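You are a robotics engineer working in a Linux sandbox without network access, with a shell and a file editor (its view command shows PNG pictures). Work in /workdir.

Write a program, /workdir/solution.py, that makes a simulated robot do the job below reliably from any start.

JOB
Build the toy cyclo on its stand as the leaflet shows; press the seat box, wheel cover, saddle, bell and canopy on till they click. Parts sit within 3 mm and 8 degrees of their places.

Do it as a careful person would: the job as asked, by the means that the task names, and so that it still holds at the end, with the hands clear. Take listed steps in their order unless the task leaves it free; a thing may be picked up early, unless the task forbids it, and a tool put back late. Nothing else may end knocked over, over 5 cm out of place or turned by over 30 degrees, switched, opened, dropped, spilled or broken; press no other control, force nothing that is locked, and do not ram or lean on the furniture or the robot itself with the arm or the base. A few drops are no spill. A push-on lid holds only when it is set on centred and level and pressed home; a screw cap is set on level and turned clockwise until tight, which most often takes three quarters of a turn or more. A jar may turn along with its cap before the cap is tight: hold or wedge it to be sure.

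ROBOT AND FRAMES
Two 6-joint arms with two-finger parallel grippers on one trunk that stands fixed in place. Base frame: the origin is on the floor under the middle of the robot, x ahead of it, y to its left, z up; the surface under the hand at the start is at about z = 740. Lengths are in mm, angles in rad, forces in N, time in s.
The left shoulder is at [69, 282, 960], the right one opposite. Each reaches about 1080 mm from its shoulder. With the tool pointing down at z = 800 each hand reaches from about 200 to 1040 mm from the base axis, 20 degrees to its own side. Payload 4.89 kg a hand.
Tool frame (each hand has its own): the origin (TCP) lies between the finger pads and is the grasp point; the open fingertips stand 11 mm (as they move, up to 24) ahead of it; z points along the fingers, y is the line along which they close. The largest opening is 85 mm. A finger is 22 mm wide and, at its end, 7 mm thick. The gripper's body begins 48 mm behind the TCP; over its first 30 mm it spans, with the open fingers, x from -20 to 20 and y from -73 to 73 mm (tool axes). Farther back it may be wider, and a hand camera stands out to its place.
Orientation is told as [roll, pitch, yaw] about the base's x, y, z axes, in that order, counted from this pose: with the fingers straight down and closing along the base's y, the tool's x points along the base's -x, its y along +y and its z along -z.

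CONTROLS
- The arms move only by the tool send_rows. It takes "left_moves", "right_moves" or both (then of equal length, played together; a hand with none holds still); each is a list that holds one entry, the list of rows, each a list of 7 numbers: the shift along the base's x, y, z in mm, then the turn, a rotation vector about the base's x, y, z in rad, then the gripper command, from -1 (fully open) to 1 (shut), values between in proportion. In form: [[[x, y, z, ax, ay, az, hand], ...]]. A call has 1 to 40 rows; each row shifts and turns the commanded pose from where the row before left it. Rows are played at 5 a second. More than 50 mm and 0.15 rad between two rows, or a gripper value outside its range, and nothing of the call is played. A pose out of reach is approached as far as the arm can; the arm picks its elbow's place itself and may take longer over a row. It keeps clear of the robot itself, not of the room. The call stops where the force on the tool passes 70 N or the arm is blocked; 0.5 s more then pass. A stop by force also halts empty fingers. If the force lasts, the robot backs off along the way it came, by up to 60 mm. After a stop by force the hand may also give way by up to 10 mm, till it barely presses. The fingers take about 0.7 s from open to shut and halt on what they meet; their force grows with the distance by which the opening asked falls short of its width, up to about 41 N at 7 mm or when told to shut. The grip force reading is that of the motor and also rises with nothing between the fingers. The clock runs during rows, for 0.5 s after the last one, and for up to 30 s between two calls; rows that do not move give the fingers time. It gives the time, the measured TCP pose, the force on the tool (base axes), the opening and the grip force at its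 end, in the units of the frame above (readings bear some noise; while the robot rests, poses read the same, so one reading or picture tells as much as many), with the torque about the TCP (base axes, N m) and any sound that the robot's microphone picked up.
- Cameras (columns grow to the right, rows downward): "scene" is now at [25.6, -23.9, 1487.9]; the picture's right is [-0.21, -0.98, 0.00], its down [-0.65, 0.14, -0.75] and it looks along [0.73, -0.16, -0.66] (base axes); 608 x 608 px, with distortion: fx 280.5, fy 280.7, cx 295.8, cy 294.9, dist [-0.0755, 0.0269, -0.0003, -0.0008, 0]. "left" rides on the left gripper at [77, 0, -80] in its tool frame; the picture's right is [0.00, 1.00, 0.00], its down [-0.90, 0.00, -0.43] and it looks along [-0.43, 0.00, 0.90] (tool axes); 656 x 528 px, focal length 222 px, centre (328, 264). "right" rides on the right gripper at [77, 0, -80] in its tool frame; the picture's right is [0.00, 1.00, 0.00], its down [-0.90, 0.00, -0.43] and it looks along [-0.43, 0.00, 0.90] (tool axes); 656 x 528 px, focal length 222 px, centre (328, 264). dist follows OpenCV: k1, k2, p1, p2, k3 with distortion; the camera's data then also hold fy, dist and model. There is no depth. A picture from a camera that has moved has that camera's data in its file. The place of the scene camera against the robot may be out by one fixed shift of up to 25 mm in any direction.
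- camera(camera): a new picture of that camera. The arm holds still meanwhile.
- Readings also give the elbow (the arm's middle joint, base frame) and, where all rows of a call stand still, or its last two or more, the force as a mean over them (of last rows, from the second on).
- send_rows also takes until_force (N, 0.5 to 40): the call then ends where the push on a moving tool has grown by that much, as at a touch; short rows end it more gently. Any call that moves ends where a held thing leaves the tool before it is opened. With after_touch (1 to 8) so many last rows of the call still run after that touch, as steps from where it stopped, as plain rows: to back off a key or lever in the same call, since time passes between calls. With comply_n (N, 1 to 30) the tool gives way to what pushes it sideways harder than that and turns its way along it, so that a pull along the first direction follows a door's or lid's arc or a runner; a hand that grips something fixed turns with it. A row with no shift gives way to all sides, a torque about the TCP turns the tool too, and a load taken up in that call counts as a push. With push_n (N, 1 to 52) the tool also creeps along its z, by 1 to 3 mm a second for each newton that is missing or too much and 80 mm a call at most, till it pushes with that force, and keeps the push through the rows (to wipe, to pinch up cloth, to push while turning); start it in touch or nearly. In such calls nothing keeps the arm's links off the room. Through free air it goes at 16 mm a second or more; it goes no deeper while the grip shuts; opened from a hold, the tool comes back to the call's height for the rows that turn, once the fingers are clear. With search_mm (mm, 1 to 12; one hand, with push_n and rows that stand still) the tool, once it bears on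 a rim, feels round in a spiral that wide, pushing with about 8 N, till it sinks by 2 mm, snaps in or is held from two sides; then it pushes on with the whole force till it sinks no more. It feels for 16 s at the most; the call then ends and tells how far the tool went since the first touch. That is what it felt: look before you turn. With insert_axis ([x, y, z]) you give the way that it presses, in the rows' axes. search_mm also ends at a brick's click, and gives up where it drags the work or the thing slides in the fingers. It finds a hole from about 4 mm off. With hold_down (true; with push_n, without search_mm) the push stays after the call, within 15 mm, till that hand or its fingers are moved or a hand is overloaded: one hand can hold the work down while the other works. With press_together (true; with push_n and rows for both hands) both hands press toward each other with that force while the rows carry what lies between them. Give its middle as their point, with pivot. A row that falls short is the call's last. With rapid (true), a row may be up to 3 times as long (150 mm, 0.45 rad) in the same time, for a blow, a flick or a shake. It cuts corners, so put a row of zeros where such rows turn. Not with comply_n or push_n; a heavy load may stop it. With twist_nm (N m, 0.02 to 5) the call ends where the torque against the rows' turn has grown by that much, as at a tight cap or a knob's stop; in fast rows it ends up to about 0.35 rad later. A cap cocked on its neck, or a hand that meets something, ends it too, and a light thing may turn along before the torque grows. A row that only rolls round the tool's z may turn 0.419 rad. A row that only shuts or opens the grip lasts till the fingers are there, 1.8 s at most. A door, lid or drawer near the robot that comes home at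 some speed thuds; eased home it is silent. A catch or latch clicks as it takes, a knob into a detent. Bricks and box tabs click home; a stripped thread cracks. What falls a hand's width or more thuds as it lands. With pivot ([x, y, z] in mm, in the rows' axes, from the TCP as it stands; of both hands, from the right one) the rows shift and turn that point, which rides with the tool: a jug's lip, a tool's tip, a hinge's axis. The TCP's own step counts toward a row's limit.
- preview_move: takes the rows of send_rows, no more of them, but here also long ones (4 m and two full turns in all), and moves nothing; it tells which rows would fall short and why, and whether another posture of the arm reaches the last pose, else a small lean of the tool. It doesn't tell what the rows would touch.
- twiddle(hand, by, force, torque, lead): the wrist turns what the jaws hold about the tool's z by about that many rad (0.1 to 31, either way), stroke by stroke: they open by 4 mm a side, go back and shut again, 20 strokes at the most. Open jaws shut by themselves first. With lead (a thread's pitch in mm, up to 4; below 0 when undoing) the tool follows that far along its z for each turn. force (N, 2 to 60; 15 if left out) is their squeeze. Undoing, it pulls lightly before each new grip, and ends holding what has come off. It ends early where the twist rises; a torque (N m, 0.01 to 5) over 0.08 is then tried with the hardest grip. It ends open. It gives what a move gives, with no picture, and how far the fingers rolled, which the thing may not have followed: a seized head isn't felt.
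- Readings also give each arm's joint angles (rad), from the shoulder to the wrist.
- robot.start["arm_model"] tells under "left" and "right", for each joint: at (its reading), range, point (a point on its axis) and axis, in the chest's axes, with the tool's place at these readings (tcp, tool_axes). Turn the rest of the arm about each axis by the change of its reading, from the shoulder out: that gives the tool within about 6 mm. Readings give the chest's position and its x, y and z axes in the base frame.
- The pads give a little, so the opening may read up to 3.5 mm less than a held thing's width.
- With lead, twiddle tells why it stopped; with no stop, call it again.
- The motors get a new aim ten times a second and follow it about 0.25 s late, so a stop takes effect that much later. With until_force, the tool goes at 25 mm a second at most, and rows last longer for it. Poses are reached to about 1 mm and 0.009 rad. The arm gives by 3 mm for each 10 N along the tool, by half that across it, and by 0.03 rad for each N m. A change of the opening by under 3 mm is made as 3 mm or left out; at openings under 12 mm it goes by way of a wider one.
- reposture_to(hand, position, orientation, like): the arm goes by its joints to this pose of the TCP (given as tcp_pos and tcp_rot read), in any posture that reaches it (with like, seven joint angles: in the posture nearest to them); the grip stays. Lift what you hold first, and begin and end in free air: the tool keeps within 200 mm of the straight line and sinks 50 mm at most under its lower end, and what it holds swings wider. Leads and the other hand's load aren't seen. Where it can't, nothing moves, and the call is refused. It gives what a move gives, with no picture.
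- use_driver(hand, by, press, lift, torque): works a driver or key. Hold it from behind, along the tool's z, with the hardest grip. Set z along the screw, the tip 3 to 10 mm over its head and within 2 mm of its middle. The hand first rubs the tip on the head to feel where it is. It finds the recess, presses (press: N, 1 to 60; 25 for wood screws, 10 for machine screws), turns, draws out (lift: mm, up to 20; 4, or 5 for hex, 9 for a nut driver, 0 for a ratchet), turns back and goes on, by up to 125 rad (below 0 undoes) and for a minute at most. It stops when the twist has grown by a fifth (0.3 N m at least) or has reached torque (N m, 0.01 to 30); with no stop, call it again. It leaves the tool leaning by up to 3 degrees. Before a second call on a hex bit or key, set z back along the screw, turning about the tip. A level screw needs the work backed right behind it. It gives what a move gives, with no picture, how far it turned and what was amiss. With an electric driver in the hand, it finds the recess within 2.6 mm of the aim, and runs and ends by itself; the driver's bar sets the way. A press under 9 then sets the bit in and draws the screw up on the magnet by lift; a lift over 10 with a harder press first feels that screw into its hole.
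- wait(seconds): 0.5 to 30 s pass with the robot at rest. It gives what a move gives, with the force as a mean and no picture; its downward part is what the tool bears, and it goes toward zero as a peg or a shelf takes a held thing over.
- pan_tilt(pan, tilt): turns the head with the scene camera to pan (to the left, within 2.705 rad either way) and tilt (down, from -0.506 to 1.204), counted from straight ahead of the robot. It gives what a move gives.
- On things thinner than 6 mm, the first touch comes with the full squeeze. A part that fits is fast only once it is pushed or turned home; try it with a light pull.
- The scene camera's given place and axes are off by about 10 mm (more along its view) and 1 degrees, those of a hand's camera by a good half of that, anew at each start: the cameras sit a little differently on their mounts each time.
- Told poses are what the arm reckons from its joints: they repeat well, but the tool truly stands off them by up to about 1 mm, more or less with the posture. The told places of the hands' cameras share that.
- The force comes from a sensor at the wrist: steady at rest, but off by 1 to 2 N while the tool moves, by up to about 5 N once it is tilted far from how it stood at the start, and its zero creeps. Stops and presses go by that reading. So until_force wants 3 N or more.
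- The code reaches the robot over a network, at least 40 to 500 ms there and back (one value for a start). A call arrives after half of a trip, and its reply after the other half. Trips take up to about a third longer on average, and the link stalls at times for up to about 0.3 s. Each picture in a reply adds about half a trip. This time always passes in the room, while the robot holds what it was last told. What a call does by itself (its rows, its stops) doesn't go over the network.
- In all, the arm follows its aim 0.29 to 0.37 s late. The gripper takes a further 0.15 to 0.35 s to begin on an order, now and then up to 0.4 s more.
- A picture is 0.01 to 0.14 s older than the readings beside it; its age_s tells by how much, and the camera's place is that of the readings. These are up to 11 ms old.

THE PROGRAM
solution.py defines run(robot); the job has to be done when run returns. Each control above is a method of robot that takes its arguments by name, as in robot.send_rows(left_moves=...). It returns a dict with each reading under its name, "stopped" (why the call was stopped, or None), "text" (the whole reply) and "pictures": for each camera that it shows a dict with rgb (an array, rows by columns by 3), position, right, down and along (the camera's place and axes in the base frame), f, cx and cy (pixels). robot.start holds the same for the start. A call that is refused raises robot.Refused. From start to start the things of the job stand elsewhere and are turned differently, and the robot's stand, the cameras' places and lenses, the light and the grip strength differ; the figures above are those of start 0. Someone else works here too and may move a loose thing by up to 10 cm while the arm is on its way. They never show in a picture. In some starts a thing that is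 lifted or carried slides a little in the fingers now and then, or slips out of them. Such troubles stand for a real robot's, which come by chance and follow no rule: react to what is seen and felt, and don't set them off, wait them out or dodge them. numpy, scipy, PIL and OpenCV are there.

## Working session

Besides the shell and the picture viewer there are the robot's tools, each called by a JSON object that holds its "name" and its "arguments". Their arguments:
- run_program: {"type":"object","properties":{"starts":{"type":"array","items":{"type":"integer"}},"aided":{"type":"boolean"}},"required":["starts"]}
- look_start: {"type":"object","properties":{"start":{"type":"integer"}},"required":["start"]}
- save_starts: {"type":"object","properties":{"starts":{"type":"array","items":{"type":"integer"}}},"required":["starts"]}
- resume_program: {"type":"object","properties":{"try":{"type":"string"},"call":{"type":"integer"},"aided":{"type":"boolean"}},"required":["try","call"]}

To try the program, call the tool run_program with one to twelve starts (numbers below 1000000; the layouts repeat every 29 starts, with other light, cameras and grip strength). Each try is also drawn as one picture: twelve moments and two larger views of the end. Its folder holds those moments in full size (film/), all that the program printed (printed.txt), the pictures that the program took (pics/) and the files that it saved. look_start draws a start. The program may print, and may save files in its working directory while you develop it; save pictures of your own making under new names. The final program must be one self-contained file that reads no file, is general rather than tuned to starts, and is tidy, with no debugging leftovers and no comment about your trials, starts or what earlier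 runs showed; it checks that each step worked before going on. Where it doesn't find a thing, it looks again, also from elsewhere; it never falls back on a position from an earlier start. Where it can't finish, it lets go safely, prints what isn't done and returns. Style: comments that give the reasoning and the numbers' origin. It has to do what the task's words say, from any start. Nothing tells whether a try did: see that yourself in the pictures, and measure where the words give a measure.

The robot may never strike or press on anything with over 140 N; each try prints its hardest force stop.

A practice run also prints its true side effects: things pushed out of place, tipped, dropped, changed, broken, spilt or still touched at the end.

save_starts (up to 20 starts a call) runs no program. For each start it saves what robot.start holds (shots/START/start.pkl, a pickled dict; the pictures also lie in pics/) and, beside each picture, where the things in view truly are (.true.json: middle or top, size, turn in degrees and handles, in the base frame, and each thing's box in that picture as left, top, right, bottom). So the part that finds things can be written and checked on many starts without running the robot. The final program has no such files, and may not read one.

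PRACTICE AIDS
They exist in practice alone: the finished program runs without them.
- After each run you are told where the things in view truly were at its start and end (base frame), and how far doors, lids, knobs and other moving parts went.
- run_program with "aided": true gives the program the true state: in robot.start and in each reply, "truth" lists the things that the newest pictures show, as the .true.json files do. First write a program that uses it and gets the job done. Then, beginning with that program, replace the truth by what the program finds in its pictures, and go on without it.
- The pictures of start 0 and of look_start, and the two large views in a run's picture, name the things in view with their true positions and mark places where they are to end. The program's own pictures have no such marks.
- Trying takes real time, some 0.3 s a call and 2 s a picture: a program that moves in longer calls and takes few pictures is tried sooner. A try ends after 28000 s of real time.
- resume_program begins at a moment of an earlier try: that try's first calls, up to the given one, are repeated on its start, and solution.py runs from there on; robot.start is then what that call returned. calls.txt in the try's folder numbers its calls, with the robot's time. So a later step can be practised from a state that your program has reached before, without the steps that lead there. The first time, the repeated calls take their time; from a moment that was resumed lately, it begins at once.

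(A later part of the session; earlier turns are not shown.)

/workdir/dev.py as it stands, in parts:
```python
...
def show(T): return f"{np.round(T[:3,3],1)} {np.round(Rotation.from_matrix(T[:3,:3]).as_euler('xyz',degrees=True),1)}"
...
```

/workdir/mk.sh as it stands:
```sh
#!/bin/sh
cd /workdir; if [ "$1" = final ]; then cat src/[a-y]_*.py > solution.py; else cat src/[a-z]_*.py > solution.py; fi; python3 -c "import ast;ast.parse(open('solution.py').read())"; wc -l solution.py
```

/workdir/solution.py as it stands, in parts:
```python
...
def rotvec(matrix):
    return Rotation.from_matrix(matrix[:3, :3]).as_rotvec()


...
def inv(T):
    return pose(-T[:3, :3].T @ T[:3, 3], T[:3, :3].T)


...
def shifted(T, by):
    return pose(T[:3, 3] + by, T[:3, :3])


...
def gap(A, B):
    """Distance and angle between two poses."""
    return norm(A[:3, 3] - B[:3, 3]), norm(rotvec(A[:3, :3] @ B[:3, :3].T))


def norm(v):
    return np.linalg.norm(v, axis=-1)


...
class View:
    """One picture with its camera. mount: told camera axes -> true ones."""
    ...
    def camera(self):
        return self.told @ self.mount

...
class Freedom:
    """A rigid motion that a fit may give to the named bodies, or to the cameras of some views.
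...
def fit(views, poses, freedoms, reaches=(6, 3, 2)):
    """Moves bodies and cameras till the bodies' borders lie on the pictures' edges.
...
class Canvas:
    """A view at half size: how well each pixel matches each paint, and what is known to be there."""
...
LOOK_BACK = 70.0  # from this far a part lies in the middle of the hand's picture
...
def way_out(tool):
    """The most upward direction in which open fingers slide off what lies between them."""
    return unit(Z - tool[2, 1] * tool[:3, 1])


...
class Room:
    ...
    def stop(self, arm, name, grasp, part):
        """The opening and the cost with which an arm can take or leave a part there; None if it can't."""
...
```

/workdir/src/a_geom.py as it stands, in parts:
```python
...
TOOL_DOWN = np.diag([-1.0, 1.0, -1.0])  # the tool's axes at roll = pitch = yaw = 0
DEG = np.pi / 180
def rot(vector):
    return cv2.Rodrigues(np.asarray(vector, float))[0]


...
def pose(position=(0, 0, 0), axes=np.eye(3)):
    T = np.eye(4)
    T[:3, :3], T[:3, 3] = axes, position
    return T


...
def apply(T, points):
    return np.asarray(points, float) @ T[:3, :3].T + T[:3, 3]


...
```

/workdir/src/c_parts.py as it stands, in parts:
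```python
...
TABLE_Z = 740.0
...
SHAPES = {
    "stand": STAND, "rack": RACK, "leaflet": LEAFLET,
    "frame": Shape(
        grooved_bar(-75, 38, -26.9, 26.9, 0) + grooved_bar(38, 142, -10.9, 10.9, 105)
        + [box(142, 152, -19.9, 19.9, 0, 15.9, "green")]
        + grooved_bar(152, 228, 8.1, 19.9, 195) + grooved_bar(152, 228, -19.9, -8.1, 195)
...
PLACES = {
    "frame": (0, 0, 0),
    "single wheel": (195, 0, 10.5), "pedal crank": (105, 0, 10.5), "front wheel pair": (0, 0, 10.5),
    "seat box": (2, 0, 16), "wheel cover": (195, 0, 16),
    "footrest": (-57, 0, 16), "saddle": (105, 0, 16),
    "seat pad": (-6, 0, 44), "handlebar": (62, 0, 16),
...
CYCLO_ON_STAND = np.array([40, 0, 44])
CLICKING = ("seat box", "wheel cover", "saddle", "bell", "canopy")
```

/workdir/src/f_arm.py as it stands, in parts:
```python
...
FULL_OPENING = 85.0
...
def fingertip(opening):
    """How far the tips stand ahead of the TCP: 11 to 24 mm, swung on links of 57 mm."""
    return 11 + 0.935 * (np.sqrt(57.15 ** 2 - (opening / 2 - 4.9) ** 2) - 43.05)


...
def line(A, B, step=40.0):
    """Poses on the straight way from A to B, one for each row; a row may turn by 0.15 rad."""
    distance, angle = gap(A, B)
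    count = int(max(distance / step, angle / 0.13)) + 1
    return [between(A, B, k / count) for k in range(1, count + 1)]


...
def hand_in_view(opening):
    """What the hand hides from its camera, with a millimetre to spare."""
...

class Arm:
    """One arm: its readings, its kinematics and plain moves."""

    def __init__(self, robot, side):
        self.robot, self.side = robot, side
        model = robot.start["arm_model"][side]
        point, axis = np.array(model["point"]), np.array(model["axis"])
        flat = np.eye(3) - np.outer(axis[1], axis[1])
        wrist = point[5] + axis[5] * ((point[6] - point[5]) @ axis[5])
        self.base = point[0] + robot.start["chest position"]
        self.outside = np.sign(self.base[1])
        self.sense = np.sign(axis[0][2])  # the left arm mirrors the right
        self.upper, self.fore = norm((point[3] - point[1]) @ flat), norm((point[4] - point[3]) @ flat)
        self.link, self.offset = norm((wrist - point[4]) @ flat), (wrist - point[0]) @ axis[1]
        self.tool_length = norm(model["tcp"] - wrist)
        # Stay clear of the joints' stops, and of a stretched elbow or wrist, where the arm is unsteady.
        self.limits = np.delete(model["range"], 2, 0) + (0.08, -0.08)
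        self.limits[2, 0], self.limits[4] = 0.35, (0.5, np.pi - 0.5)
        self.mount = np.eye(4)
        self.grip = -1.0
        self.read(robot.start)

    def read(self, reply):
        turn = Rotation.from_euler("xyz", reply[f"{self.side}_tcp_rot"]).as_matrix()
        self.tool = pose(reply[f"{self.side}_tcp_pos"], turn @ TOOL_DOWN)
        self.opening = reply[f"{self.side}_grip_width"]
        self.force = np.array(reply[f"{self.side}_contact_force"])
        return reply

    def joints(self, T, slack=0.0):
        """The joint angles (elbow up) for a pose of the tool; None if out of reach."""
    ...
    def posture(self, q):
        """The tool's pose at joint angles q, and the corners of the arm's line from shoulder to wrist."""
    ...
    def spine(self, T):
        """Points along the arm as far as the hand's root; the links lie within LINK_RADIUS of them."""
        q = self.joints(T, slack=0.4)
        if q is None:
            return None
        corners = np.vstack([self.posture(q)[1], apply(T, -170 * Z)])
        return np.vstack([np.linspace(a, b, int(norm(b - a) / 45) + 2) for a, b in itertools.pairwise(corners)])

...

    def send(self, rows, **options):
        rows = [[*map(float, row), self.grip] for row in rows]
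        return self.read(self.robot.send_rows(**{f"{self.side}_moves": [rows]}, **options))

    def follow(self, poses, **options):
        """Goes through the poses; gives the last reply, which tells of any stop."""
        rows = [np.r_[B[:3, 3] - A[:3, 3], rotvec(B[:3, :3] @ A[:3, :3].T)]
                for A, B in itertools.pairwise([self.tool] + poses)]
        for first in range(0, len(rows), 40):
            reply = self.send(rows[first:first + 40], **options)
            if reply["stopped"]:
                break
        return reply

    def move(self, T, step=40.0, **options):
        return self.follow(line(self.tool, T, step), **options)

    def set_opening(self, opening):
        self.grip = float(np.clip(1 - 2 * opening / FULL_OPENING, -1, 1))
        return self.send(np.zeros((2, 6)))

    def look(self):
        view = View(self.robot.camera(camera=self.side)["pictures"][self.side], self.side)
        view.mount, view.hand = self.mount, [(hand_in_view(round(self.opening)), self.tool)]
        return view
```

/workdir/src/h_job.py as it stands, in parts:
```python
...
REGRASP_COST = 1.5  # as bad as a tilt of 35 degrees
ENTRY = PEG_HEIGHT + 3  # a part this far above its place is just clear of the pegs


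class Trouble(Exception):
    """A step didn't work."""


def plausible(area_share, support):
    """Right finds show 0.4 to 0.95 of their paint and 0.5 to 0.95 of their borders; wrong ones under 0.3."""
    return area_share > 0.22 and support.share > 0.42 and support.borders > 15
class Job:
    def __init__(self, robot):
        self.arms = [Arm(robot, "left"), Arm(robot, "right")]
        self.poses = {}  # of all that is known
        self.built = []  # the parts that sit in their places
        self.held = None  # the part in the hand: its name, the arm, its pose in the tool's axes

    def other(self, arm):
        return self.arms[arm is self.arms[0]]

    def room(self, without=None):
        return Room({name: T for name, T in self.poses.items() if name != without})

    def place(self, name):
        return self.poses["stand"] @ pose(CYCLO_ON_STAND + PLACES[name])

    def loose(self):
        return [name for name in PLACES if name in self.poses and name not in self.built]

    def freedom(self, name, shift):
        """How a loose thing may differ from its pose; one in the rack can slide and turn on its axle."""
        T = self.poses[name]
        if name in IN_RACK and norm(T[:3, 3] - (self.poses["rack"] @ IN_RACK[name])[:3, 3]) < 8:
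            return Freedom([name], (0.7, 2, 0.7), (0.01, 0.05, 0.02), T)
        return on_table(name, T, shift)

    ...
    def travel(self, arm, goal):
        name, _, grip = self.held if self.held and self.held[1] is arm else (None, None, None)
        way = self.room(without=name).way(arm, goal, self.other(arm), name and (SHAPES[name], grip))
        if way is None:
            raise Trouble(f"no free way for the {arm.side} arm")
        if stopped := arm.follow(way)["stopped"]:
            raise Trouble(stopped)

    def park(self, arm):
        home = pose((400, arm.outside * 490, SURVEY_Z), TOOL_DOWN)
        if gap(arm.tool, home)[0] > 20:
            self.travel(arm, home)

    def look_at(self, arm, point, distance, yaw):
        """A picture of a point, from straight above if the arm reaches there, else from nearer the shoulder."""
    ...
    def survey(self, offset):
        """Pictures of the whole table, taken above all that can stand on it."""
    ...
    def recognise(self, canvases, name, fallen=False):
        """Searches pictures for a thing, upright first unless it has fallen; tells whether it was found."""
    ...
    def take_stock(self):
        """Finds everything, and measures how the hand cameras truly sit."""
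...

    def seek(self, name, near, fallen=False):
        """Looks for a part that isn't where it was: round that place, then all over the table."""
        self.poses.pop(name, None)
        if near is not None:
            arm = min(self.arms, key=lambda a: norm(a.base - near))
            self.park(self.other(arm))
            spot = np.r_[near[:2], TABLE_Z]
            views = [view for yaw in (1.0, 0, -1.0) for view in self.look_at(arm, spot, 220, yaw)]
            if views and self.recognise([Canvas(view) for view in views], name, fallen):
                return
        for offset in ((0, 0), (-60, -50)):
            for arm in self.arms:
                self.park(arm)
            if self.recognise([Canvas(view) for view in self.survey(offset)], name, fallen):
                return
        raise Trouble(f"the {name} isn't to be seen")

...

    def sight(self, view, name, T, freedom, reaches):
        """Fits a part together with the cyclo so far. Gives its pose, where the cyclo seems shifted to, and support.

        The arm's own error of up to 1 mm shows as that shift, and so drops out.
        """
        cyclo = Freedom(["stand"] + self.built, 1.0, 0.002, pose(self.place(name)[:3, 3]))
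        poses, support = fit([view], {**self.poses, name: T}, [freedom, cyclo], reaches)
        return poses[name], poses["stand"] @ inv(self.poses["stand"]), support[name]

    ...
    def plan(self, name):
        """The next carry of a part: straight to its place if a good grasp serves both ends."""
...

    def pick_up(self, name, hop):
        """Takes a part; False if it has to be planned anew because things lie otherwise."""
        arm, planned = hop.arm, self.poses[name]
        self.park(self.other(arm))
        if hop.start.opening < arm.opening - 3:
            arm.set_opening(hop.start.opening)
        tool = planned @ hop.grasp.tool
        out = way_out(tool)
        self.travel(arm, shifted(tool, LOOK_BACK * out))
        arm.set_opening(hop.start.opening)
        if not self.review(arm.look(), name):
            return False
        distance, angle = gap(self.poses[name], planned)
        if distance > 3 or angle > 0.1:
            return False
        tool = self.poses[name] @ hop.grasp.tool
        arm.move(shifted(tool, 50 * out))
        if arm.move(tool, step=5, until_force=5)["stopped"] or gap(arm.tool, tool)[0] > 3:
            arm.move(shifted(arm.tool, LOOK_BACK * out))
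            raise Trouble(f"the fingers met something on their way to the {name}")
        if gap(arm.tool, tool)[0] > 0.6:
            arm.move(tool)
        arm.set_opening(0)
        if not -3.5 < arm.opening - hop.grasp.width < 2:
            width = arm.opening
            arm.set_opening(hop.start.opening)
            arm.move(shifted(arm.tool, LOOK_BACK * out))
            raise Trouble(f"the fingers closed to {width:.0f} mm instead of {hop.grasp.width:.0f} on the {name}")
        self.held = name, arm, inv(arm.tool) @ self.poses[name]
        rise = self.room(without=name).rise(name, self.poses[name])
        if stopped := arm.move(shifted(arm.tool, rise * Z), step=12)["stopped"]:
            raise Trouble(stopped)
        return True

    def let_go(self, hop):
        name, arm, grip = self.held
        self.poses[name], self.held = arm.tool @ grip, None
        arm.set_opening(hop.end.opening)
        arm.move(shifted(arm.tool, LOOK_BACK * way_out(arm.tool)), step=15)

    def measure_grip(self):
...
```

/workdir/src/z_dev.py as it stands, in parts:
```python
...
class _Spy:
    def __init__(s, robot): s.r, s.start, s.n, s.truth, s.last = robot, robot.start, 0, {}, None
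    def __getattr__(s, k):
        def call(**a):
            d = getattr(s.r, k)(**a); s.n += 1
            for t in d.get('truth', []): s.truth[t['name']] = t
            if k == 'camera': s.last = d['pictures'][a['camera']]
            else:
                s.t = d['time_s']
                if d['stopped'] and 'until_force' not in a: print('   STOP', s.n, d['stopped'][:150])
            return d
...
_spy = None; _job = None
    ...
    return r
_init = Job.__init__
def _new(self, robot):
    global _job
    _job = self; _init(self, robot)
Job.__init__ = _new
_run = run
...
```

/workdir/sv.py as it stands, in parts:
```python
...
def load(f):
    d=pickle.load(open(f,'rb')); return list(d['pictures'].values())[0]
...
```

{"name": "resume_program", "arguments": {"try": "009_start32", "call": 122, "aided": true}}

```text
start 32: the program ran to its end; ended at 316 s after 29 calls; force stops 0; side effects: none; picture: runs/010_start32/film.png
truly, at the start (base frame, mm): cyclo frame middle [488.0, 177.0, 753.0], turned -84.0 degrees; front wheel pair middle [765.0, 374.0, 786.0], turned -90.0 degrees; pedal crank middle [575.0, 376.0, 786.0], turned -90.0 degrees; single wheel middle [660.0, 376.0, 786.0], turned -90.0 degrees; footrest middle [892.0, -225.0, 760.0], turned -55.0 degrees; handlebar middle [667.0, -397.0, 784.0], turned -72.0 degrees; seat pad middle [913.0, -357.0, 748.0], turned 124.0 degrees; backrest middle [708.0, -313.0, 784.0], turned 136.0 degrees; seat box middle [738.0, -226.0, 759.0], turned 99.0 degrees; wheel cover middle [780.0, 40.0, 761.0], turned 30.0 degrees; saddle middle [570.0, -272.0, 753.0], turned -19.0 degrees; bell middle [828.0, -289.0, 748.0], turned 46.0 degrees; canopy middle [463.0, -45.0, 749.0],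 turned -35.0 degrees
truly, at the end (base frame, mm): cyclo frame middle [620.0, 6.0, 797.0], turned -90.0 degrees; front wheel pair middle [620.0, 83.0, 795.0], turned 90.0 degrees; pedal crank middle [620.0, -22.0, 795.0], turned -90.0 degrees; single wheel middle [620.0, -112.0, 795.0], turned 90.0 degrees; footrest middle [892.0, -225.0, 760.0], turned -55.0 degrees; handlebar middle [667.0, -397.0, 784.0], turned -72.0 degrees; seat pad middle [913.0, -357.0, 748.0], turned 124.0 degrees; backrest middle [708.0, -313.0, 784.0], turned 136.0 degrees; seat box middle [620.0, 80.0, 819.0], turned -90.0 degrees; wheel cover middle [780.0, 40.0, 761.0], turned 30.0 degrees; saddle middle [570.0, -272.0, 753.0], turned -19.0 degrees; bell middle [828.0, -289.0, 748.0], turned 46.0 degrees; canopy middle [463.0, -45.0, 749.0], turned -35.0 degrees; leaflet middle [1008.0, 45.0, 873.0], turned -89.0 degrees
pped', 'text', "right joints allow a turn about the tool's z of", 'truth', 'pictures'])
20 [ 0.06  0.11 -0.66] [-3.5 -2.6 20.2] (["right joints allow a turn about the tool's z of: [0.873, -5.061]"], ['stopped', 'text', "right joints allow a turn about the tool's z of", 'truth', 'pictures'])
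25 [ 0.06  0.21 -0.66] [-4.2 -3.6 24.5] (["right joints allow a turn about the tool's z of: [0.873, -5.061]"], ['stopped', 'text', "right joints allow a turn about the tool's z of", 'truth', 'pictures'])
30 [ 0.16  0.21 -0.66] [-5.5 -4.5 30.1] (["right joints allow a turn about the tool's z of: [0.873, -5.061]"], ['stopped', 'text', "right joints allow a turn about the tool's z of", 'truth', 'pictures'])
35 [ 0.16  0.21 -0.66] [-6.3 -5.  34.1] (["right joints allow a turn about the tool's z of: [0.873, -5.061]"], ['stopped', 'text', "right joints allow a turn about the tool's z of", 'truth', 'pictures'])
40 [ 0.26  0.31 -0.76] [-7.8 -6.2 40.1] (["right joints allow a turn about the tool's z of: [0.873, -5.061]"], ['stopped', 'text', "right joints allow a turn about the tool's z of", 'truth', 'pictures'])
45 [ 0.16  0.31 -0.76] [-6.8 -7.  45.5] (["right joints allow a turn about the tool's z of: [0.873, -5.061]"], ['stopped', 'text', "right joints allow a turn about the tool's z of", 'truth', 'pictures'])
50 [ 0.26  0.41 -0.76] [-7.8 -7.6 49.5] (["right joints allow a turn about the tool's z of: [0.873, -5.061]"], ['stopped', 'text', "right joints allow a turn about the tool's z of", 'truth', 'pictures'])
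time_s: 312.5
left_tcp_pos: [398.6, 489.6, 1059.9]
left_tcp_rot: [0.002, 0.002, 0.002]
left_contact_force: [-0.3, 0.3, -0.3]
left_mean force: [-0.23, 0.17, -0.25]
left_ft_torque: [-0.04, -0.05, 0.01]
left_grip_width: 28.9
left_finger_force: 0.0
left_joint angles: [-0.597, -0.407, 0.0, 2.103, 1.695, 1.573, -0.597]
left_elbow: [-75.1, 320.1, 1350.0]
right_tcp_pos: [620.6, 70.9, 851.8]
right_tcp_rot: [0.0, 0.009, -1.581]
right_contact_force: [-7.8, -7.6, 49.5]
right_mean force: [-7.53, -7.6, 48.74]
right_ft_torque: [-0.5, 0.31, -0.06]
right_grip_width: 0.0
right_finger_force: 23.1
right_joint angles: [0.536, 0.737, 0.0, 1.318, 2.058, 1.562, 2.117]
right_elbow: [302.0, -267.8, 1274.9]
right joints allow a turn about the tool's z of: [0.873, -5.061]
chest position: [-1.1, -0.4, 959.9]
chest axes: [[1.0, 0.0, 0.0012], [0.0, 1.0, 0.0003], [-0.0012, -0.0003, 1.0]]
head pan, tilt: [-0.021, 0.859]
   sits [ 0.24  0.14 -0.04] [ 0.  -0.4  0.1] 0.76 139.0
calls 29 sim 316s real 42s
```

```bash
cd /workdir && cut -c1-330 runs/010_start32/printed.txt | head -30; cat runs/010_start32/calls.txt | tail -32
```

```text
['stopped', 'text', 'time_s', 'left_tcp_pos', 'left_tcp_rot', 'left_contact_force', 'left_ft_torque', 'left_grip_width', 'left_finger_force', 'left_joint angles', 'left_elbow', 'right_tcp_pos', 'right_tcp_rot', 'right_contact_force', 'right_ft_torque', 'right_grip_width', 'right_finger_force', 'right_joint angles', 'right_elbow'
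   [1] grip change [-0.09  0.16  0.16] [-0.07 -0.08  0.01] shift [ 0.83 -0.3   0.5 ] sup 0.66/121
8 [ 0.04 -0.3   8.6 ] [0.5 0.6 0. ] (["right joints allow a turn about the tool's z of: [0.873, -5.061]"], ['stopped', 'text', "right joints allow a turn about the tool's z of", 'truth', 'pictures'])
5 [-0.05 -0.08  5.01] [ 0.4  0.2 -0.5] (["right joints allow a turn about the tool's z of: [0.873, -5.061]"], ['stopped', 'text', "right joints allow a turn about the tool's z of", 'truth', 'pictures'])
3 [ 0.34 -0.    2.5 ] [ 0.6 -0.2 -0.7] (["right joints allow a turn about the tool's z of: [0.873, -5.061]"], ['stopped', 'text', "right joints allow a turn about the tool's z of", 'truth', 'pictures'])
2 [-0.37  0.05  2.31] [ 0.4  0.2 -0.1] (["right joints allow a turn about the tool's z of: [0.873, -5.061]"], ['stopped', 'text', "right joints allow a turn about the tool's z of", 'truth', 'pictures'])
1 [-0.67 -0.25  1.11] [ 0.6 -0.2 -0.6] (["right joints allow a turn about the tool's z of: [0.873, -5.061]"], ['stopped', 'text', "right joints allow a turn about the tool's z of", 'truth', 'pictures'])
0 [0.51 0.51 0.9 ] [-0.2 -0.6  1.9] (["right joints allow a turn about the tool's z of: [0.873, -5.061]"], ['stopped', 'text', "right joints allow a turn about the tool's z of", 'truth', 'pictures'])
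-1 [0.53 0.01 0.6 ] [0.  0.8 6.4] (["right joints allow a turn about the tool's z of: [0.873, -5.061]"], ['stopped', 'text', "right joints allow a turn about the tool's z of", 'truth', 'pictures'])
-2 [-0.06  0.1  -0.3 ] [-0.2 -0.4  8.9] (["right joints allow a turn about the tool's z of: [0.873, -5.061]", 'heard: snap'], ['stopped', 'text', "right joints allow a turn about the tool's z of", 'heard', 'truth', 'pictures'])
   sits [ 0.55 -0.06 -0.52] [-0.3 -0.5 -0. ] 0.78 115.0
0.0
[ 0.06  0.01 -0.36] [0.8 0.2 0.4] (["right joints allow a turn about the tool's z of: [0.873, -5.061]", "stopped in row 9 (right hand): the force on the tool changed by as much as was asked; the commanded pose now lies on the row's line, as far along as the tool got"], ['stopped', 'text', "right joints allow a turn about the too
5 [ 0.06  0.01 -0.46] [-0.5 -0.9  5.7] (["right joints allow a turn about the tool's z of: [0.873, -5.061]"], ['stopped', 'text', "right joints allow a turn about the tool's z of", 'truth', 'pictures'])
10 [ 0.06  0.01 -0.56] [-1.5 -1.1 10.1] (["right joints allow a turn about the tool's z of: [0.873, -5.061]"], ['stopped', 'text', "right joints allow a turn about the tool's z of", 'truth', 'pictures'])
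15 [ 0.06  0.11 -0.56] [-2.2 -1.9 14.1] (["right joints allow a turn about the tool's z of: [0.873, -5.061]"], ['stopped', 'text', "right joints allow a turn about the tool's z of", 'truth', 'pictures'])
20 [ 0.06  0.11 -0.66] [-3.5 -2.6 20.2] (["right joints allow a turn about the tool's z of: [0.873, -5.061]"], ['stopped', 'text', "right joints allow a turn about the tool's z of", 'truth', 'pictures'])
25 [ 0.06  0.21 -0.66] [-4.2 -3.6 24.5] (["right joints allow a turn about the tool's z of: [0.873, -5.061]"], ['stopped', 'text', "right joints allow a turn about the tool's z of", 'truth', 'pictures'])
30 [ 0.16  0.21 -0.66] [-5.5 -4.5 30.1] (["right joints allow a turn about the tool's z of: [0.873, -5.061]"], ['stopped', 'text', "right joints allow a turn about the tool's z of", 'truth', 'pictures'])
35 [ 0.16  0.21 -0.66] [-6.3 -5.  34.1] (["right joints allow a turn about the tool's z of: [0.873, -5.061]"], ['stopped', 'text', "right joints allow a turn about the tool's z of", 'truth', 'pictures'])
40 [ 0.26  0.31 -0.76] [-7.8 -6.2 40.1] (["right joints allow a turn about the tool's z of: [0.873, -5.061]"], ['stopped', 'text', "right joints allow a turn about the tool's z of", 'truth', 'pictures'])
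45 [ 0.16  0.31 -0.76] [-6.8 -7.  45.5] (["right joints allow a turn about the tool's z of: [0.873, -5.061]"], ['stopped', 'text', "right joints allow a turn about the tool's z of", 'truth', 'pictures'])
50 [ 0.26  0.41 -0.76] [-7.8 -7.6 49.5] (["right joints allow a turn about the tool's z of: [0.873, -5.061]"], ['stopped', 'text', "right joints allow a turn about the tool's z of", 'truth', 'pictures'])
time_s: 312.5
left_tcp_pos: [398.6, 489.6, 1059.9]
left_tcp_rot: [0.002, 0.002, 0.002]
left_contact_force: [-0.3, 0.3, -0.3]
left_mean force: [-0.23, 0.17, -0.25]
left_ft_torque: [-0.04, -0.05, 0.01]
left_grip_width: 28.9
120 273.5 s send_rows
121 274.7 s send_rows
122 274.9 s camera
123 275.3 s camera
124 276.6 s send_rows
125 278.0 s send_rows
126 279.4 s send_rows
127 280.6 s send_rows
128 281.6 s send_rows
129 282.6 s send_rows
130 283.6 s send_rows
131 284.8 s send_rows
132 286.1 s send_rows
133 287.9 s send_rows
134 289.7 s send_rows
135 289.9 s camera
136 292.2 s send_rows
137 293.4 s send_rows
138 296.1 s send_rows
139 297.7 s send_rows
140 299.4 s send_rows
141 301.0 s send_rows
142 302.6 s send_rows
143 304.2 s send_rows
144 305.9 s send_rows
145 307.5 s send_rows
146 309.2 s send_rows
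147 310.9 s send_rows
148 312.5 s send_rows
149 313.7 s send_rows
150 315.7 s send_rows
151 315.9 s camera
```

```bash
cd /workdir && cat > t10.py <<'E'
from dev import *
class R: pass
r=R(); r.start=pickle.load(open('shots/3/start.pkl','rb')); j=Job(r); L,Rt=j.arms
print(L.offset,Rt.offset,L.link,L.tool_length,L.upper,L.fore,L.base)
for st in (29,32,34,36,37,51):
    j.poses=pickle.load(open(f'poses{st}.pkl','rb')); print(st,show(j.poses['stand']))
    C=j.place('frame')
    cover=pose(apply(C,(195,0,47)),C[:3,:3]@rot(np.pi*Z)@TOOL_DOWN)
    for tilt in (0,15,30,45,60):
        out=[]
        for t2 in (0,15,30):
            cov=pose(apply(C,(195,0,47)),C[:3,:3]@rot(t2*DEG*Y)@TOOL_DOWN)
            ax=C[:3,:3]@rot(-tilt*DEG*Y)@rot(np.pi/2*Z)@TOOL_DOWN
            h=pose(apply(C,(-21,0,44))-24*ax[:,2],ax)
            a,b=L.spine(h),Rt.spine(cov)
            out.append(round(cKDTree(a).query(b)[0].min()) if a is not None and b is not None else None)
        print('  ',tilt,out,L.joints(h))
print(L.posture(L.joints(h))[1]); print(Rt.posture(Rt.joints(cover,0.4))[1])
E
python3 t10.py; python3 - <<'E'
import json,glob
for s in range(29):
    f=glob.glob(f'/workdir/shots/{s}/pics/*scene*.true.json')
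    if f:
        d=json.load(open(f[0])); 
        if s==0: print(type(d), (d if isinstance(d,list) else list(d.items()))[:2])
E
sed -n 1,30p tab.py
```

```text
-133.96746000000005 134.04104 100.0031730563571 242.04000891030466 424.99962183523706 392.01302226136454 [ 60.1 420.1 960.1]
29 [669.9  22.2 740. ] [  0.   0. -90.]
   0 [217, 261, 304] [0.42 0.72 1.34 2.06 1.57 0.42]
   15 [267, 311, 353] [0.33 0.67 1.49 2.24 1.32 0.34]
   30 [313, 357, 398] [0.24 0.66 1.61 2.4  1.06 0.27]
   45 [355, 398, 438] [0.15 0.69 1.7  2.54 0.8  0.21]
   60 [391, 434, 472] [0.09 0.77 1.75 2.67 0.53 0.17]
32 [620.1 122.1 739.9] [ -0.   0. -90.]
   0 [217, 261, 304] [0.31 0.53 1.68 2.21 1.57 0.31]
   15 [267, 311, 353] [0.2  0.49 1.79 2.33 1.31 0.2 ]
   30 [313, 357, 398] [0.09 0.49 1.88 2.42 1.05 0.1 ]
   45 [355, 398, 438] [-0.01  0.54  1.94  2.47  0.79 -0.01]
   60 [391, 434, 472] [-0.09  0.61  1.97  2.44  0.53 -0.17]
34 [569.7 122.3 740.1] [  0.   0. -90.]
   0 [217, 261, 304] [0.33 0.44 1.82 2.26 1.57 0.33]
   15 [267, 311, 353] [0.21 0.41 1.93 2.39 1.32 0.22]
   30 [313, 357, 398] [0.1  0.41 2.02 2.49 1.05 0.11]
   45 [355, 398, 438] [-0.01  0.46  2.09  2.53  0.79 -0.01]
   60 [391, 434, 472] [-0.09  0.54  2.12  2.5   0.53 -0.19]
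36 [719.9 172.2 739.8] [ -0.   -0.1 -90. ]
   0 [217, 261, 304] [0.19 0.66 1.44 2.11 1.57 0.19]
   15 [267, 311, 353] [0.09 0.63 1.53 2.19 1.31 0.1 ]
   30 [313, 357, 398] [-0.    0.64  1.6   2.24  1.05 -0.  ]
   45 [355, 398, 438] [-0.08  0.67  1.65  2.24  0.79 -0.12]
   60 [391, 434, 472] [-0.15  0.74  1.66  2.15  0.54 -0.29]
37 [769.8  22.2 739.9] [  0.  -0. -90.]
   0 [217, 261, 304] [0.37 0.92 0.96 1.89 1.57 0.37]
   15 [267, 311, 353] [0.29 0.86 1.13 2.07 1.32 0.29]
   30 [313, 357, 398] [0.2  0.84 1.27 2.22 1.06 0.23]
   45 [355, 398, 438] [0.13 0.86 1.36 2.35 0.79 0.18]
   60 [391, 434, 472] [0.07 0.92 1.41 2.46 0.53 0.15]
51 [819.9  22.3 739.9] [ -0.   0. -90.]
   0 [217, 261, 304] [0.35 1.06 0.7  1.76 1.57 0.35]
   15 [267, 311, 353] [0.27 0.98 0.91 1.95 1.32 0.28]
   30 [313, 357, 398] [0.19 0.94 1.05 2.11 1.06 0.22]
   45 [355, 398, 438] [0.12 0.95 1.16 2.23 0.79 0.17]
   60 [391, 434, 472] [0.07 1.01 1.21 2.34 0.53 0.14]
[[  50.91  286.45  960.1 ]
 [ 409.68  261.79 1186.6 ]
 [ 418.87  395.44 1186.6 ]
 [ 730.21  374.04  949.36]
 [ 721.02  240.38  949.36]
 [ 820.11  233.57  961.  ]]
[[  47.39 -286.46  960.1 ]
 [ 366.85 -256.03 1238.8 ]
 [ 379.56 -389.47 1238.8 ]
 [ 733.14 -355.78 1073.  ]
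 [ 720.42 -222.35 1073.  ]
 [ 819.97 -212.86 1072.94]]
<class 'dict'> [('time_s', 0.0), ('things', [{'name': 'cyclo frame', 'centre': [610.0, 113.0, 753.0], 'size': [303.0, 54.0, 26.0], 'yaw': 174.0, 'tilt': 0, 'foot_top_z': [740.0, 766.0], 'box': [207, 324, 232, 404]}, {'name': 'front wheel pair', 'centre': [815.0, 274.0, 786.0], 'size': [80.0, 110.0, 80.0], 'yaw': -90.0, 'tilt': 15, 'foot_top_z': [737.0, 835.0], 'box': [160, 297, 186, 331]}, {'name': 'pedal crank', 'centre': [625.0, 276.0, 786.0], 'size': [40.0, 68.0, 28.0], 'yaw': -90.0, 'tilt': 15, 'foot_top_z': [767.0, 805.0], 'box': [159, 347, 174, 368]}, {'name': 'single wheel', 'centre': [710.0, 276.0, 786.0], 'size': [80.0, 40.0, 80.0], 'yaw': -90.0, 'tilt': 15, 'foot_top_z': [737.0, 835.0], 'box': [156, 328, 182, 345]}, {'name': 'footrest', 'centre': [802.0, -330.0, 760.0], 'size': [40.0, 54.0, 40.0], 'yaw': 121.0, 'tilt': 0, 'foot_top_z': [740.0, 780.0], 'box': [323, 290, 339, 307]}, {'name': 'handlebar', 'centre': [753.0, -402.0, 784.0], 'size': [20.0, 84.0, 89.0], 'yaw': -113.0, 'tilt': 0, 'foot_top_z': [740.0, 829.0], 'box': [350, 285, 358, 309]}, {'name': 'seat pad', 'centre': [805.0, -46.0, 748.0], 'size': [50.0, 50.0, 17.0], 'yaw': -30.0, 'tilt': 0, 'foot_top_z': [740.0, 757.0], 'box': [252, 304, 269, 318]}, {'name': 'backrest', 'centre': [786.0, -210.0, 784.0], 'size': [19.0, 54.0, 89.0], 'yaw': -107.0, 'tilt': 0, 'foot_top_z': [740.0, 829.0], 'box': [300, 298, 305, 314]}, {'name': 'seat box', 'centre': [879.0, -179.0, 759.0], 'size': [68.0, 54.0, 38.0], 'yaw': 82.0, 'tilt': 0, 'foot_top_z': [740.0, 778.0], 'box': [282, 285, 298, 299]}, {'name': 'wheel cover', 'centre': [855.0, -503.0, 761.0], 'size': [94.0, 47.0, 43.0], 'yaw': 166.0, 'tilt': 0, 'foot_top_z': [740.0, 782.0], 'box': [359, 277, 374, 295]},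 {'name': 'saddle', 'centre': [722.0, -554.0, 753.0], 'size': [44.0, 30.0, 68.0], 'yaw': 111.0, 'tilt': 90, 'foot_top_z': [734.0, 772.0], 'box': [382, 297, 401, 312]}, {'name': 'bell', 'centre': [630.0, -461.0, 748.0], 'size': [18.0, 18.0, 16.0], 'yaw': 117.0, 'tilt': 0, 'foot_top_z': [740.0, 756.0], 'box': [377, 323, 383, 330]}, {'name': 'canopy', 'centre': [830.0, 72.0, 749.0], 'size': [82.0, 54.0, 19.0], 'yaw': 20.0, 'tilt': 0, 'foot_top_z': [740.0, 759.0], 'box': [219, 301, 241, 322]}])]
import json,glob,collections,pickle
T=collections.defaultdict(dict)
for s in range(29):
    for f in glob.glob(f'shots/{s}/pics/*.true.json'):
        for t in json.load(open(f))['things']:
            T[t['name']][s]=t
for n in T:
    print(n)
    print('  '+' | '.join(f"{s}:{int(t['centre'][0])},{int(t['centre'][1])},{int(t['centre'][2])} {int(t['yaw'])}/{t['tilt']}" for s,t in sorted(T[n].items())))
    print('  sizes',set(tuple(t['size']) for t in T[n].values()), set(tuple(t['foot_top_z']) for t in T[n].values()))
```

```bash
cd /workdir && python3 - <<'E'
import re
def sub(f,a,b):
    s=open(f).read(); assert s.count(a)==1,(f,a,s.count(a)); open(f,'w').write(s.replace(a,b))
# parts
sub('src/c_parts.py','''    "single wheel": (195, 0, 10.5), "pedal crank": (105, 0, 10.5), "front wheel pair": (0, 0, 10.5),
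''','''    "front wheel pair": (0, 0, 10.5), "pedal crank": (105, 0, 10.5), "single wheel": (195, 0, 10.5),
''')
sub('src/c_parts.py','''CLICKING = ("seat box", "wheel cover", "saddle", "bell", "canopy")
''','''# The parts that click, each with the point of its top that lies over its pegs.
CLICKING = {"seat box": (9.5, 0, 27.8), "wheel cover": (0, 0, 42.5), "saddle": (0, 0, 67.5),
            "bell": (0, 0, 16.4), "canopy": (34, 0, 19)}
''')
# arm
sub('src/f_arm.py','''class Arm:
''','''class Trouble(Exception):
    """A step didn't work."""


class Arm:
''')
sub('src/f_arm.py','''        self.grip = -1.0
        self.read(robot.start)
''','''        self.grip = -1.0
        self.clicked = False
        self.read(robot.start)
''')
sub('src/f_arm.py','''        self.force = np.array(reply[f"{self.side}_contact_force"])
''','''        self.force = np.array(reply[f"{self.side}_contact_force"])
        self.clicked |= any(word in str(reply.get("heard")) for word in ("snap", "click"))
''')
s=open('src/f_arm.py').read()
i=s.index('    def send(self'); 
s=s[:i]+'''    def send(self, rows, **options):
        """Plays rows; tells whether they ended at the touch that was asked for."""
        rows = [[*map(float, row), self.grip] for row in rows]
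        try:
            stopped = self.read(self.robot.send_rows(**{f"{self.side}_moves": [rows]}, **options))["stopped"]
        except self.robot.Refused as refusal:
            raise Trouble(str(refusal)) from refusal
        if stopped and ("until_force" not in options or "left the tool" in stopped):
            raise Trouble(stopped)
        return bool(stopped)

    def follow(self, poses, **options):
        rows = [np.r_[B[:3, 3] - A[:3, 3], rotvec(B[:3, :3] @ A[:3, :3].T)]
                for A, B in itertools.pairwise([self.tool] + poses)]
        return any(self.send(rows[first:first + 40], **options) for first in range(0, len(rows), 40))

    def move(self, T, step=40.0, **options):
        return self.follow(line(self.tool, T, step), **options)

    def set_opening(self, opening):
        self.grip = float(np.clip(1 - 2 * opening / FULL_OPENING, -1, 1))
        self.send(np.zeros((2, 6)))

    def look(self):
        view = View(self.read(self.robot.camera(camera=self.side))["pictures"][self.side], self.side)
        view.mount, view.hand = self.mount, [(hand_in_view(round(self.opening)), self.tool)]
        return view
'''
open('src/f_arm.py','w').write(s)

s=open('src/h_job.py').read()
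s=s.replace('''class Trouble(Exception):
    """A step didn't work."""


''','')
s=s.replace('''        if stopped := arm.follow(way)["stopped"]:
            raise Trouble(stopped)
''','''        arm.follow(way)
''')
s=s.replace('''        self.held = None  # the part in the hand: its name, the arm, its pose in the tool's axes
''','''        self.held = None  # the part in the hand: its name, the arm, its pose in the tool's axes
        self.lost = {}  # parts that have strayed: where each was last, and whether it has fallen
''')
i=s.index('    def seek(self'); j=s.index('    def sight(self')
s=s[:i]+'''    def lose(self, name, near, fallen):
        del self.poses[name]
        self.lost[name] = near, fallen

    def seek(self, name, near=None, fallen=True):
        """Looks for a part that isn't where it was: round that place, then all over the table."""
        if near is not None:
            arm = min(self.arms, key=lambda a: norm(a.base - near))
            self.park(self.other(arm))
            arm.set_opening(FULL_OPENING)
            spot = np.r_[near[:2], TABLE_Z]
            views = [view for yaw in (1.0, 0, -1.0) for view in self.look_at(arm, spot, 220, yaw)]
            if views and self.recognise([Canvas(view) for view in views], name, fallen):
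                return
        for offset in ((0, 0), (-60, -50)):
            for arm in self.arms:
                self.park(arm)
                arm.set_opening(FULL_OPENING)
            if self.recognise([Canvas(view) for view in self.survey(offset)], name, fallen):
                return
        raise Trouble(f"the {name} isn't to be seen")

    def review(self, view, target, reach):
        """Brings the loose things within reach of a close picture up to date; someone may have moved one."""
        eye, expected = view.camera[:3, 3], self.poses[target]
        near = [name for name in self.loose() if name == target or norm(self.poses[name][:3, 3] - eye) < reach]
        poses, support = fit([view], self.poses, [self.freedom(name, 2.5) for name in near], (6, 4, 2))
        gone = [name for name in near if support[name].share < 0.33 and (name == target or support[name].borders > 30)]
        self.poses[target] = poses[target]
        for name in gone:
            self.lose(name, self.poses[name][:3, 3], False)
        if gone:
            raise Trouble(f"not where it was: {', '.join(gone)}")
        distance, angle = gap(poses[target], expected)
        if distance > 3 or angle > 0.1:
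            raise Trouble(f"the {target} lies otherwise than planned")

'''+s[j:]
i=s.index('    def pick_up(self')
s=s[:i]+'''    def pick_up(self, name, hop):
        arm = hop.arm
        self.park(self.other(arm))
        if hop.start.opening < arm.opening - 3:
            arm.set_opening(hop.start.opening)
        tool = self.poses[name] @ hop.grasp.tool
        out = way_out(tool)
        self.travel(arm, shifted(tool, LOOK_BACK * out))
        arm.set_opening(hop.start.opening)
        self.review(arm.look(), name, 330)
        tool = self.poses[name] @ hop.grasp.tool
        arm.move(shifted(tool, 50 * out))
        try:
            if arm.move(tool, step=5, until_force=5):
                raise Trouble(f"the fingers met something on their way to the {name}")
            self.review(arm.look(), name, 0)
            tool = self.poses[name] @ hop.grasp.tool
            if gap(arm.tool, tool)[0] > 0.8:
                arm.move(tool)
            arm.set_opening(0)
            if not -3.5 < arm.opening - hop.grasp.width < 2:
                raise Trouble(f"the fingers closed to {arm.opening:.0f} mm, not {hop.grasp.width:.0f}, on the {name}")
        except Trouble:
            self.back_out(arm, hop.start.opening)
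            raise
        self.held = name, arm, inv(arm.tool) @ self.poses[name]
        arm.move(shifted(arm.tool, self.room(without=name).rise(name, self.poses[name]) * Z), step=12)

    def back_out(self, arm, opening):
        arm.set_opening(opening)
        arm.move(shifted(arm.tool, LOOK_BACK * way_out(arm.tool)), step=15)

    def let_go(self, opening):
        name, arm, grip = self.held
        self.poses[name], self.held = arm.tool @ grip, None
        self.back_out(arm, opening)

    def measure_grip(self):
        """Measures how the part lies in the fingers, where it may have slid; gives the cyclo's seeming shift."""
        name, arm, grip = self.held
        view, fits = arm.look(), []
        for sunk in (0, 6, 12):
            T = shifted(arm.tool @ grip, -sunk * way_out(arm.tool))
            sliding = Freedom([name], (3, 0.7, 3), (0.015, 0.06, 0.015), pose(apply(T, SHAPES[name].middle), arm.tool[:3, :3]))
            fits.append(self.sight(view, name, T, sliding, (8, 5, 3, 2)))
            if fits[-1][2].share > 0.62:
                break
        T, shift, support = max(fits, key=lambda f: f[2].evidence)
        self.held = name, arm, inv(arm.tool) @ T
        return shift

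    def carry_over(self, goal):
        name, arm, grip = self.held
        rise = self.room(without=name).rise(name, goal)
        self.travel(arm, shifted(goal, rise * Z) @ inv(grip))
        return rise

    def set_down(self, stop):
        self.carry_over(stop.part)
        self.measure_grip()
        name, arm, grip = self.held
        arm.move(shifted(stop.part, 6 * Z) @ inv(grip), step=8)
        arm.move(shifted(stop.part, -1.5 * Z) @ inv(grip), step=1, until_force=3)
        self.let_go(stop.opening)

    def line_up(self, goal, height):
        """Brings the held part just over its pegs; gives its place as this arm sees it."""
        for _ in range(4):
            seen = self.measure_grip() @ goal
            name, arm, grip = self.held
            distance, angle = gap(arm.tool @ grip, shifted(seen, height * Z))
            arm.move(shifted(seen, height * Z) @ inv(grip))
            if height == ENTRY and distance < 1.5 and angle < 1.5 * DEG:
                break
            if height != ENTRY:
                height = ENTRY
                arm.move(shifted(seen, height * Z) @ inv(grip), step=6, until_force=5)
        return seen

    def put_on(self, stop):
        height = self.carry_over(stop.part)
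        for aside in ((0, 0), (0, 0), (1, 0), (-1, 0), (0, 1), (0, -1)):
            seen = shifted(self.line_up(stop.part, height), (*aside, 0))
            name, arm, grip = self.held
            arm.clicked = False
            touched = arm.move(shifted(seen, (0.8 if name in CLICKING else 0) * Z) @ inv(grip), step=1.5, until_force=4)
            self.note("down", touched, (arm.tool @ grip - seen)[:3, 3], arm.force)
            if (arm.tool @ grip - seen)[2, 3] < 3:
                break
            height = ENTRY
            arm.move(shifted(seen, height * Z) @ inv(grip), step=6)
        else:
            raise Trouble(f"the {name} doesn't go onto its pegs")
        self.let_go(stop.opening)
        self.poses[name] = stop.part
        self.sits(arm.look(), name)
        self.built.append(name)
        if name in CLICKING and not arm.clicked:
            self.press_home(name, arm)

    def sits(self, view, name):
        goal = self.poses[name]
        resting = Freedom([name], 2, 0.04, pose(apply(goal, SHAPES[name].middle)))
        T, shift, support = self.sight(view, name, goal, resting, (6, 4, 2))
        off = inv(shift @ goal) @ T
        self.note("sits", off[:3, 3], rotvec(off) / DEG, round(support.share, 2), support.borders)

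    def touch(self, arm, point):
        """Sets the shut fingertips on a point of the cyclo, their narrow side along it."""
        axes = [self.poses["stand"][:3, :3] @ rot(yaw * Z) @ TOOL_DOWN for yaw in (np.pi / 2, -np.pi / 2)]
        tool = max((pose(point + fingertip(0) * Z, a) for a in axes), key=lambda T: T[0, 0] * -1)
        arm.set_opening(0)
        self.travel(arm, shifted(tool, 25 * Z))
        arm.move(shifted(tool, 8 * Z))
        touched = arm.move(shifted(tool, -4 * Z), step=1.5, until_force=3)
        self.note("touch", touched, (arm.tool - tool)[:3, 3])

    def press_home(self, name, arm):
        pressing = [arm]
        if name == "wheel cover":
            # It lies 56 mm behind the stand's rear post, so a push on it would lever the frame's front up.
            front = apply(self.place("seat box"), HOLD_POINT)
            holder = min(self.arms, key=lambda a: a.outside * self.poses["stand"][1, 0])
            arm = self.other(holder)
            pressing = [arm, holder]
            self.touch(holder, front)
            holder.send(np.zeros((5, 6)), push_n=25, hold_down=True)
        arm.clicked = False
        self.touch(arm, apply(self.place(name), CLICKING[name]))
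        z = arm.tool[2, 3]
        for force in (8, 12, 16, 22, 30, 40, 50):
            if arm.clicked:
                break
            arm.send(np.zeros((4, 6)), push_n=force)
            self.note("push", force, round(arm.tool[2, 3] - z, 2), arm.force, arm.clicked)
        for one in pressing:
            one.move(shifted(one.tool, 60 * Z), step=12)
        if not arm.clicked:
            raise Trouble(f"the {name} doesn't click")

    def note(self, *words):
        print("   ", *words)

    def advance(self, name):
        """One carry of a part toward its place."""
        while self.lost:
            stray, hint = self.lost.popitem()
            self.seek(stray, *hint)
        if name not in self.poses:
            self.seek(name)
        hop = self.hop = self.plan(name)
        self.pick_up(name, hop)
        self.put_on(hop.end) if hop.final else self.set_down(hop.end)

    def recover(self):
        """Empties the hand after a trouble."""
        if self.held:
            name, arm, grip = self.held
            if arm.opening < self.hop.grasp.width - 4:
                self.held = None
                self.lose(name, (arm.tool @ grip)[:3, 3], True)
                arm.move(shifted(arm.tool, LOOK_BACK * Z), step=15)
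            else:
                arm.move(shifted(arm.tool, 20 * Z))
                self.set_down(self.hop.start)

    def build(self):
        if not self.poses:
            self.take_stock()
            self.table = ConvexHull(self.room().points[:, :2]).equations
        for name in PLACES:
            for _ in range(8):
                if name in self.built:
                    break
                try:
                    self.advance(name)
                except Trouble as trouble:
                    print(f"{name}: {trouble}")
                    self.recover()
            else:
                raise Trouble(f"gave up on the {name}")
        middle = apply(self.place("frame"), (70, 0, 60))
        arm = self.arms[1]
        self.park(self.arms[0])
        arm.set_opening(FULL_OPENING)
        for yaw in (0, 3):
            for view in self.look_at(arm, middle, 150, yaw):
                for name in PLACES:
                    self.note(name)
                    self.built.remove(name)
                    self.sits(view, name)
                    self.built.append(name)
        for arm in self.arms:
            self.park(arm)


def run(robot):
    Job(robot).build()
'''
s=s.replace('''ENTRY = PEG''','''HOLD_POINT = (-22, 0, 27.8)  # on the seat box, in front of its square peg
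ENTRY = PEG''')
open('src/h_job.py','w').write(s)

s=open('src/z_dev.py').read()
s=s.replace('''s.r, s.start, s.n, s.truth, s.last = robot, robot.start, 0, {}, None''','''s.r, s.start, s.n, s.truth, s.last, s.Refused, s.t, s.aim = robot, robot.start, globals().get('CALL0', 0), {}, None, robot.Refused, 0, {}''')
s=s.replace('''            if k == 'camera': s.last''','''            if 'heard' in d: print('   HEARD', s.n, d['heard'])
            if k == 'send_rows':
                side = 'left' if 'left_moves' in a else 'right'; rows = np.array(a[side + '_moves'][0]); p = np.array(d[side + '_tcp_pos'])
                with open('track.txt', 'a') as f: print(s.n, side, int(bool(d['stopped'])), int('push_n' in a), *rows[:, :3].sum(0).round(3), *p, *d[side + '_contact_force'], d[side + '_grip_width'], file=f)
            if k == 'camera': s.last''')
s=s.replace("if d['stopped'] and 'until_force' not in a:","if d['stopped'] and ('until_force' not in a or 'as was asked' not in d['stopped']):")
s=s.replace('''_init = Job.__init__
def _new(self, robot):
    global _job
    _job = self; _init(self, robot)
''','''_advance = Job.advance
def _adv(j, name):
    pickle.dump(dict(poses=j.poses, built=j.built, lost=j.lost, table=j.table, arms=[(a.mount, a.grip) for a in j.arms], n=_spy.n), open(f'state{_spy.n:03d}.pkl', 'wb'))
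    return _advance(j, name)
Job.advance = _adv
_init = Job.__init__
def _new(self, robot):
    global _job
    _job = self; _init(self, robot)
    if st := globals().get('RESUME'):
        self.poses, self.built, self.lost, self.table = st['poses'], st['built'], st['lost'], st['table']
        for a, (m, g) in zip(self.arms, st['arms']): a.mount, a.grip = m, g
''')
open('src/z_dev.py','w').write(s)
E
cat > res.py <<'E'
# res.py <run prefix> <call>: dev build that resumes from that run's saved state
import sys,glob,pickle,base64
src=''.join(open(f).read() for f in sorted(glob.glob('src/[a-z]_*.py')))
run=glob.glob(f'runs/{sys.argv[1]}*')[0]; st=pickle.load(open(f'{run}/state{int(sys.argv[2]):03d}.pkl','rb'))
src+=f"\nimport base64\nRESUME=pickle.loads(base64.b64decode({base64.b64encode(pickle.dumps(st))!r})); CALL0={st['n']}\n"
if len(sys.argv)>3: src+=open(sys.argv[3]).read()
open('solution.py','w').write(src); print(run,st['built'])
E
head -1 runs/010_start32/printed.txt | grep -o arm_model; ./mk.sh
```

```text
arm_model
1643 solution.py
```

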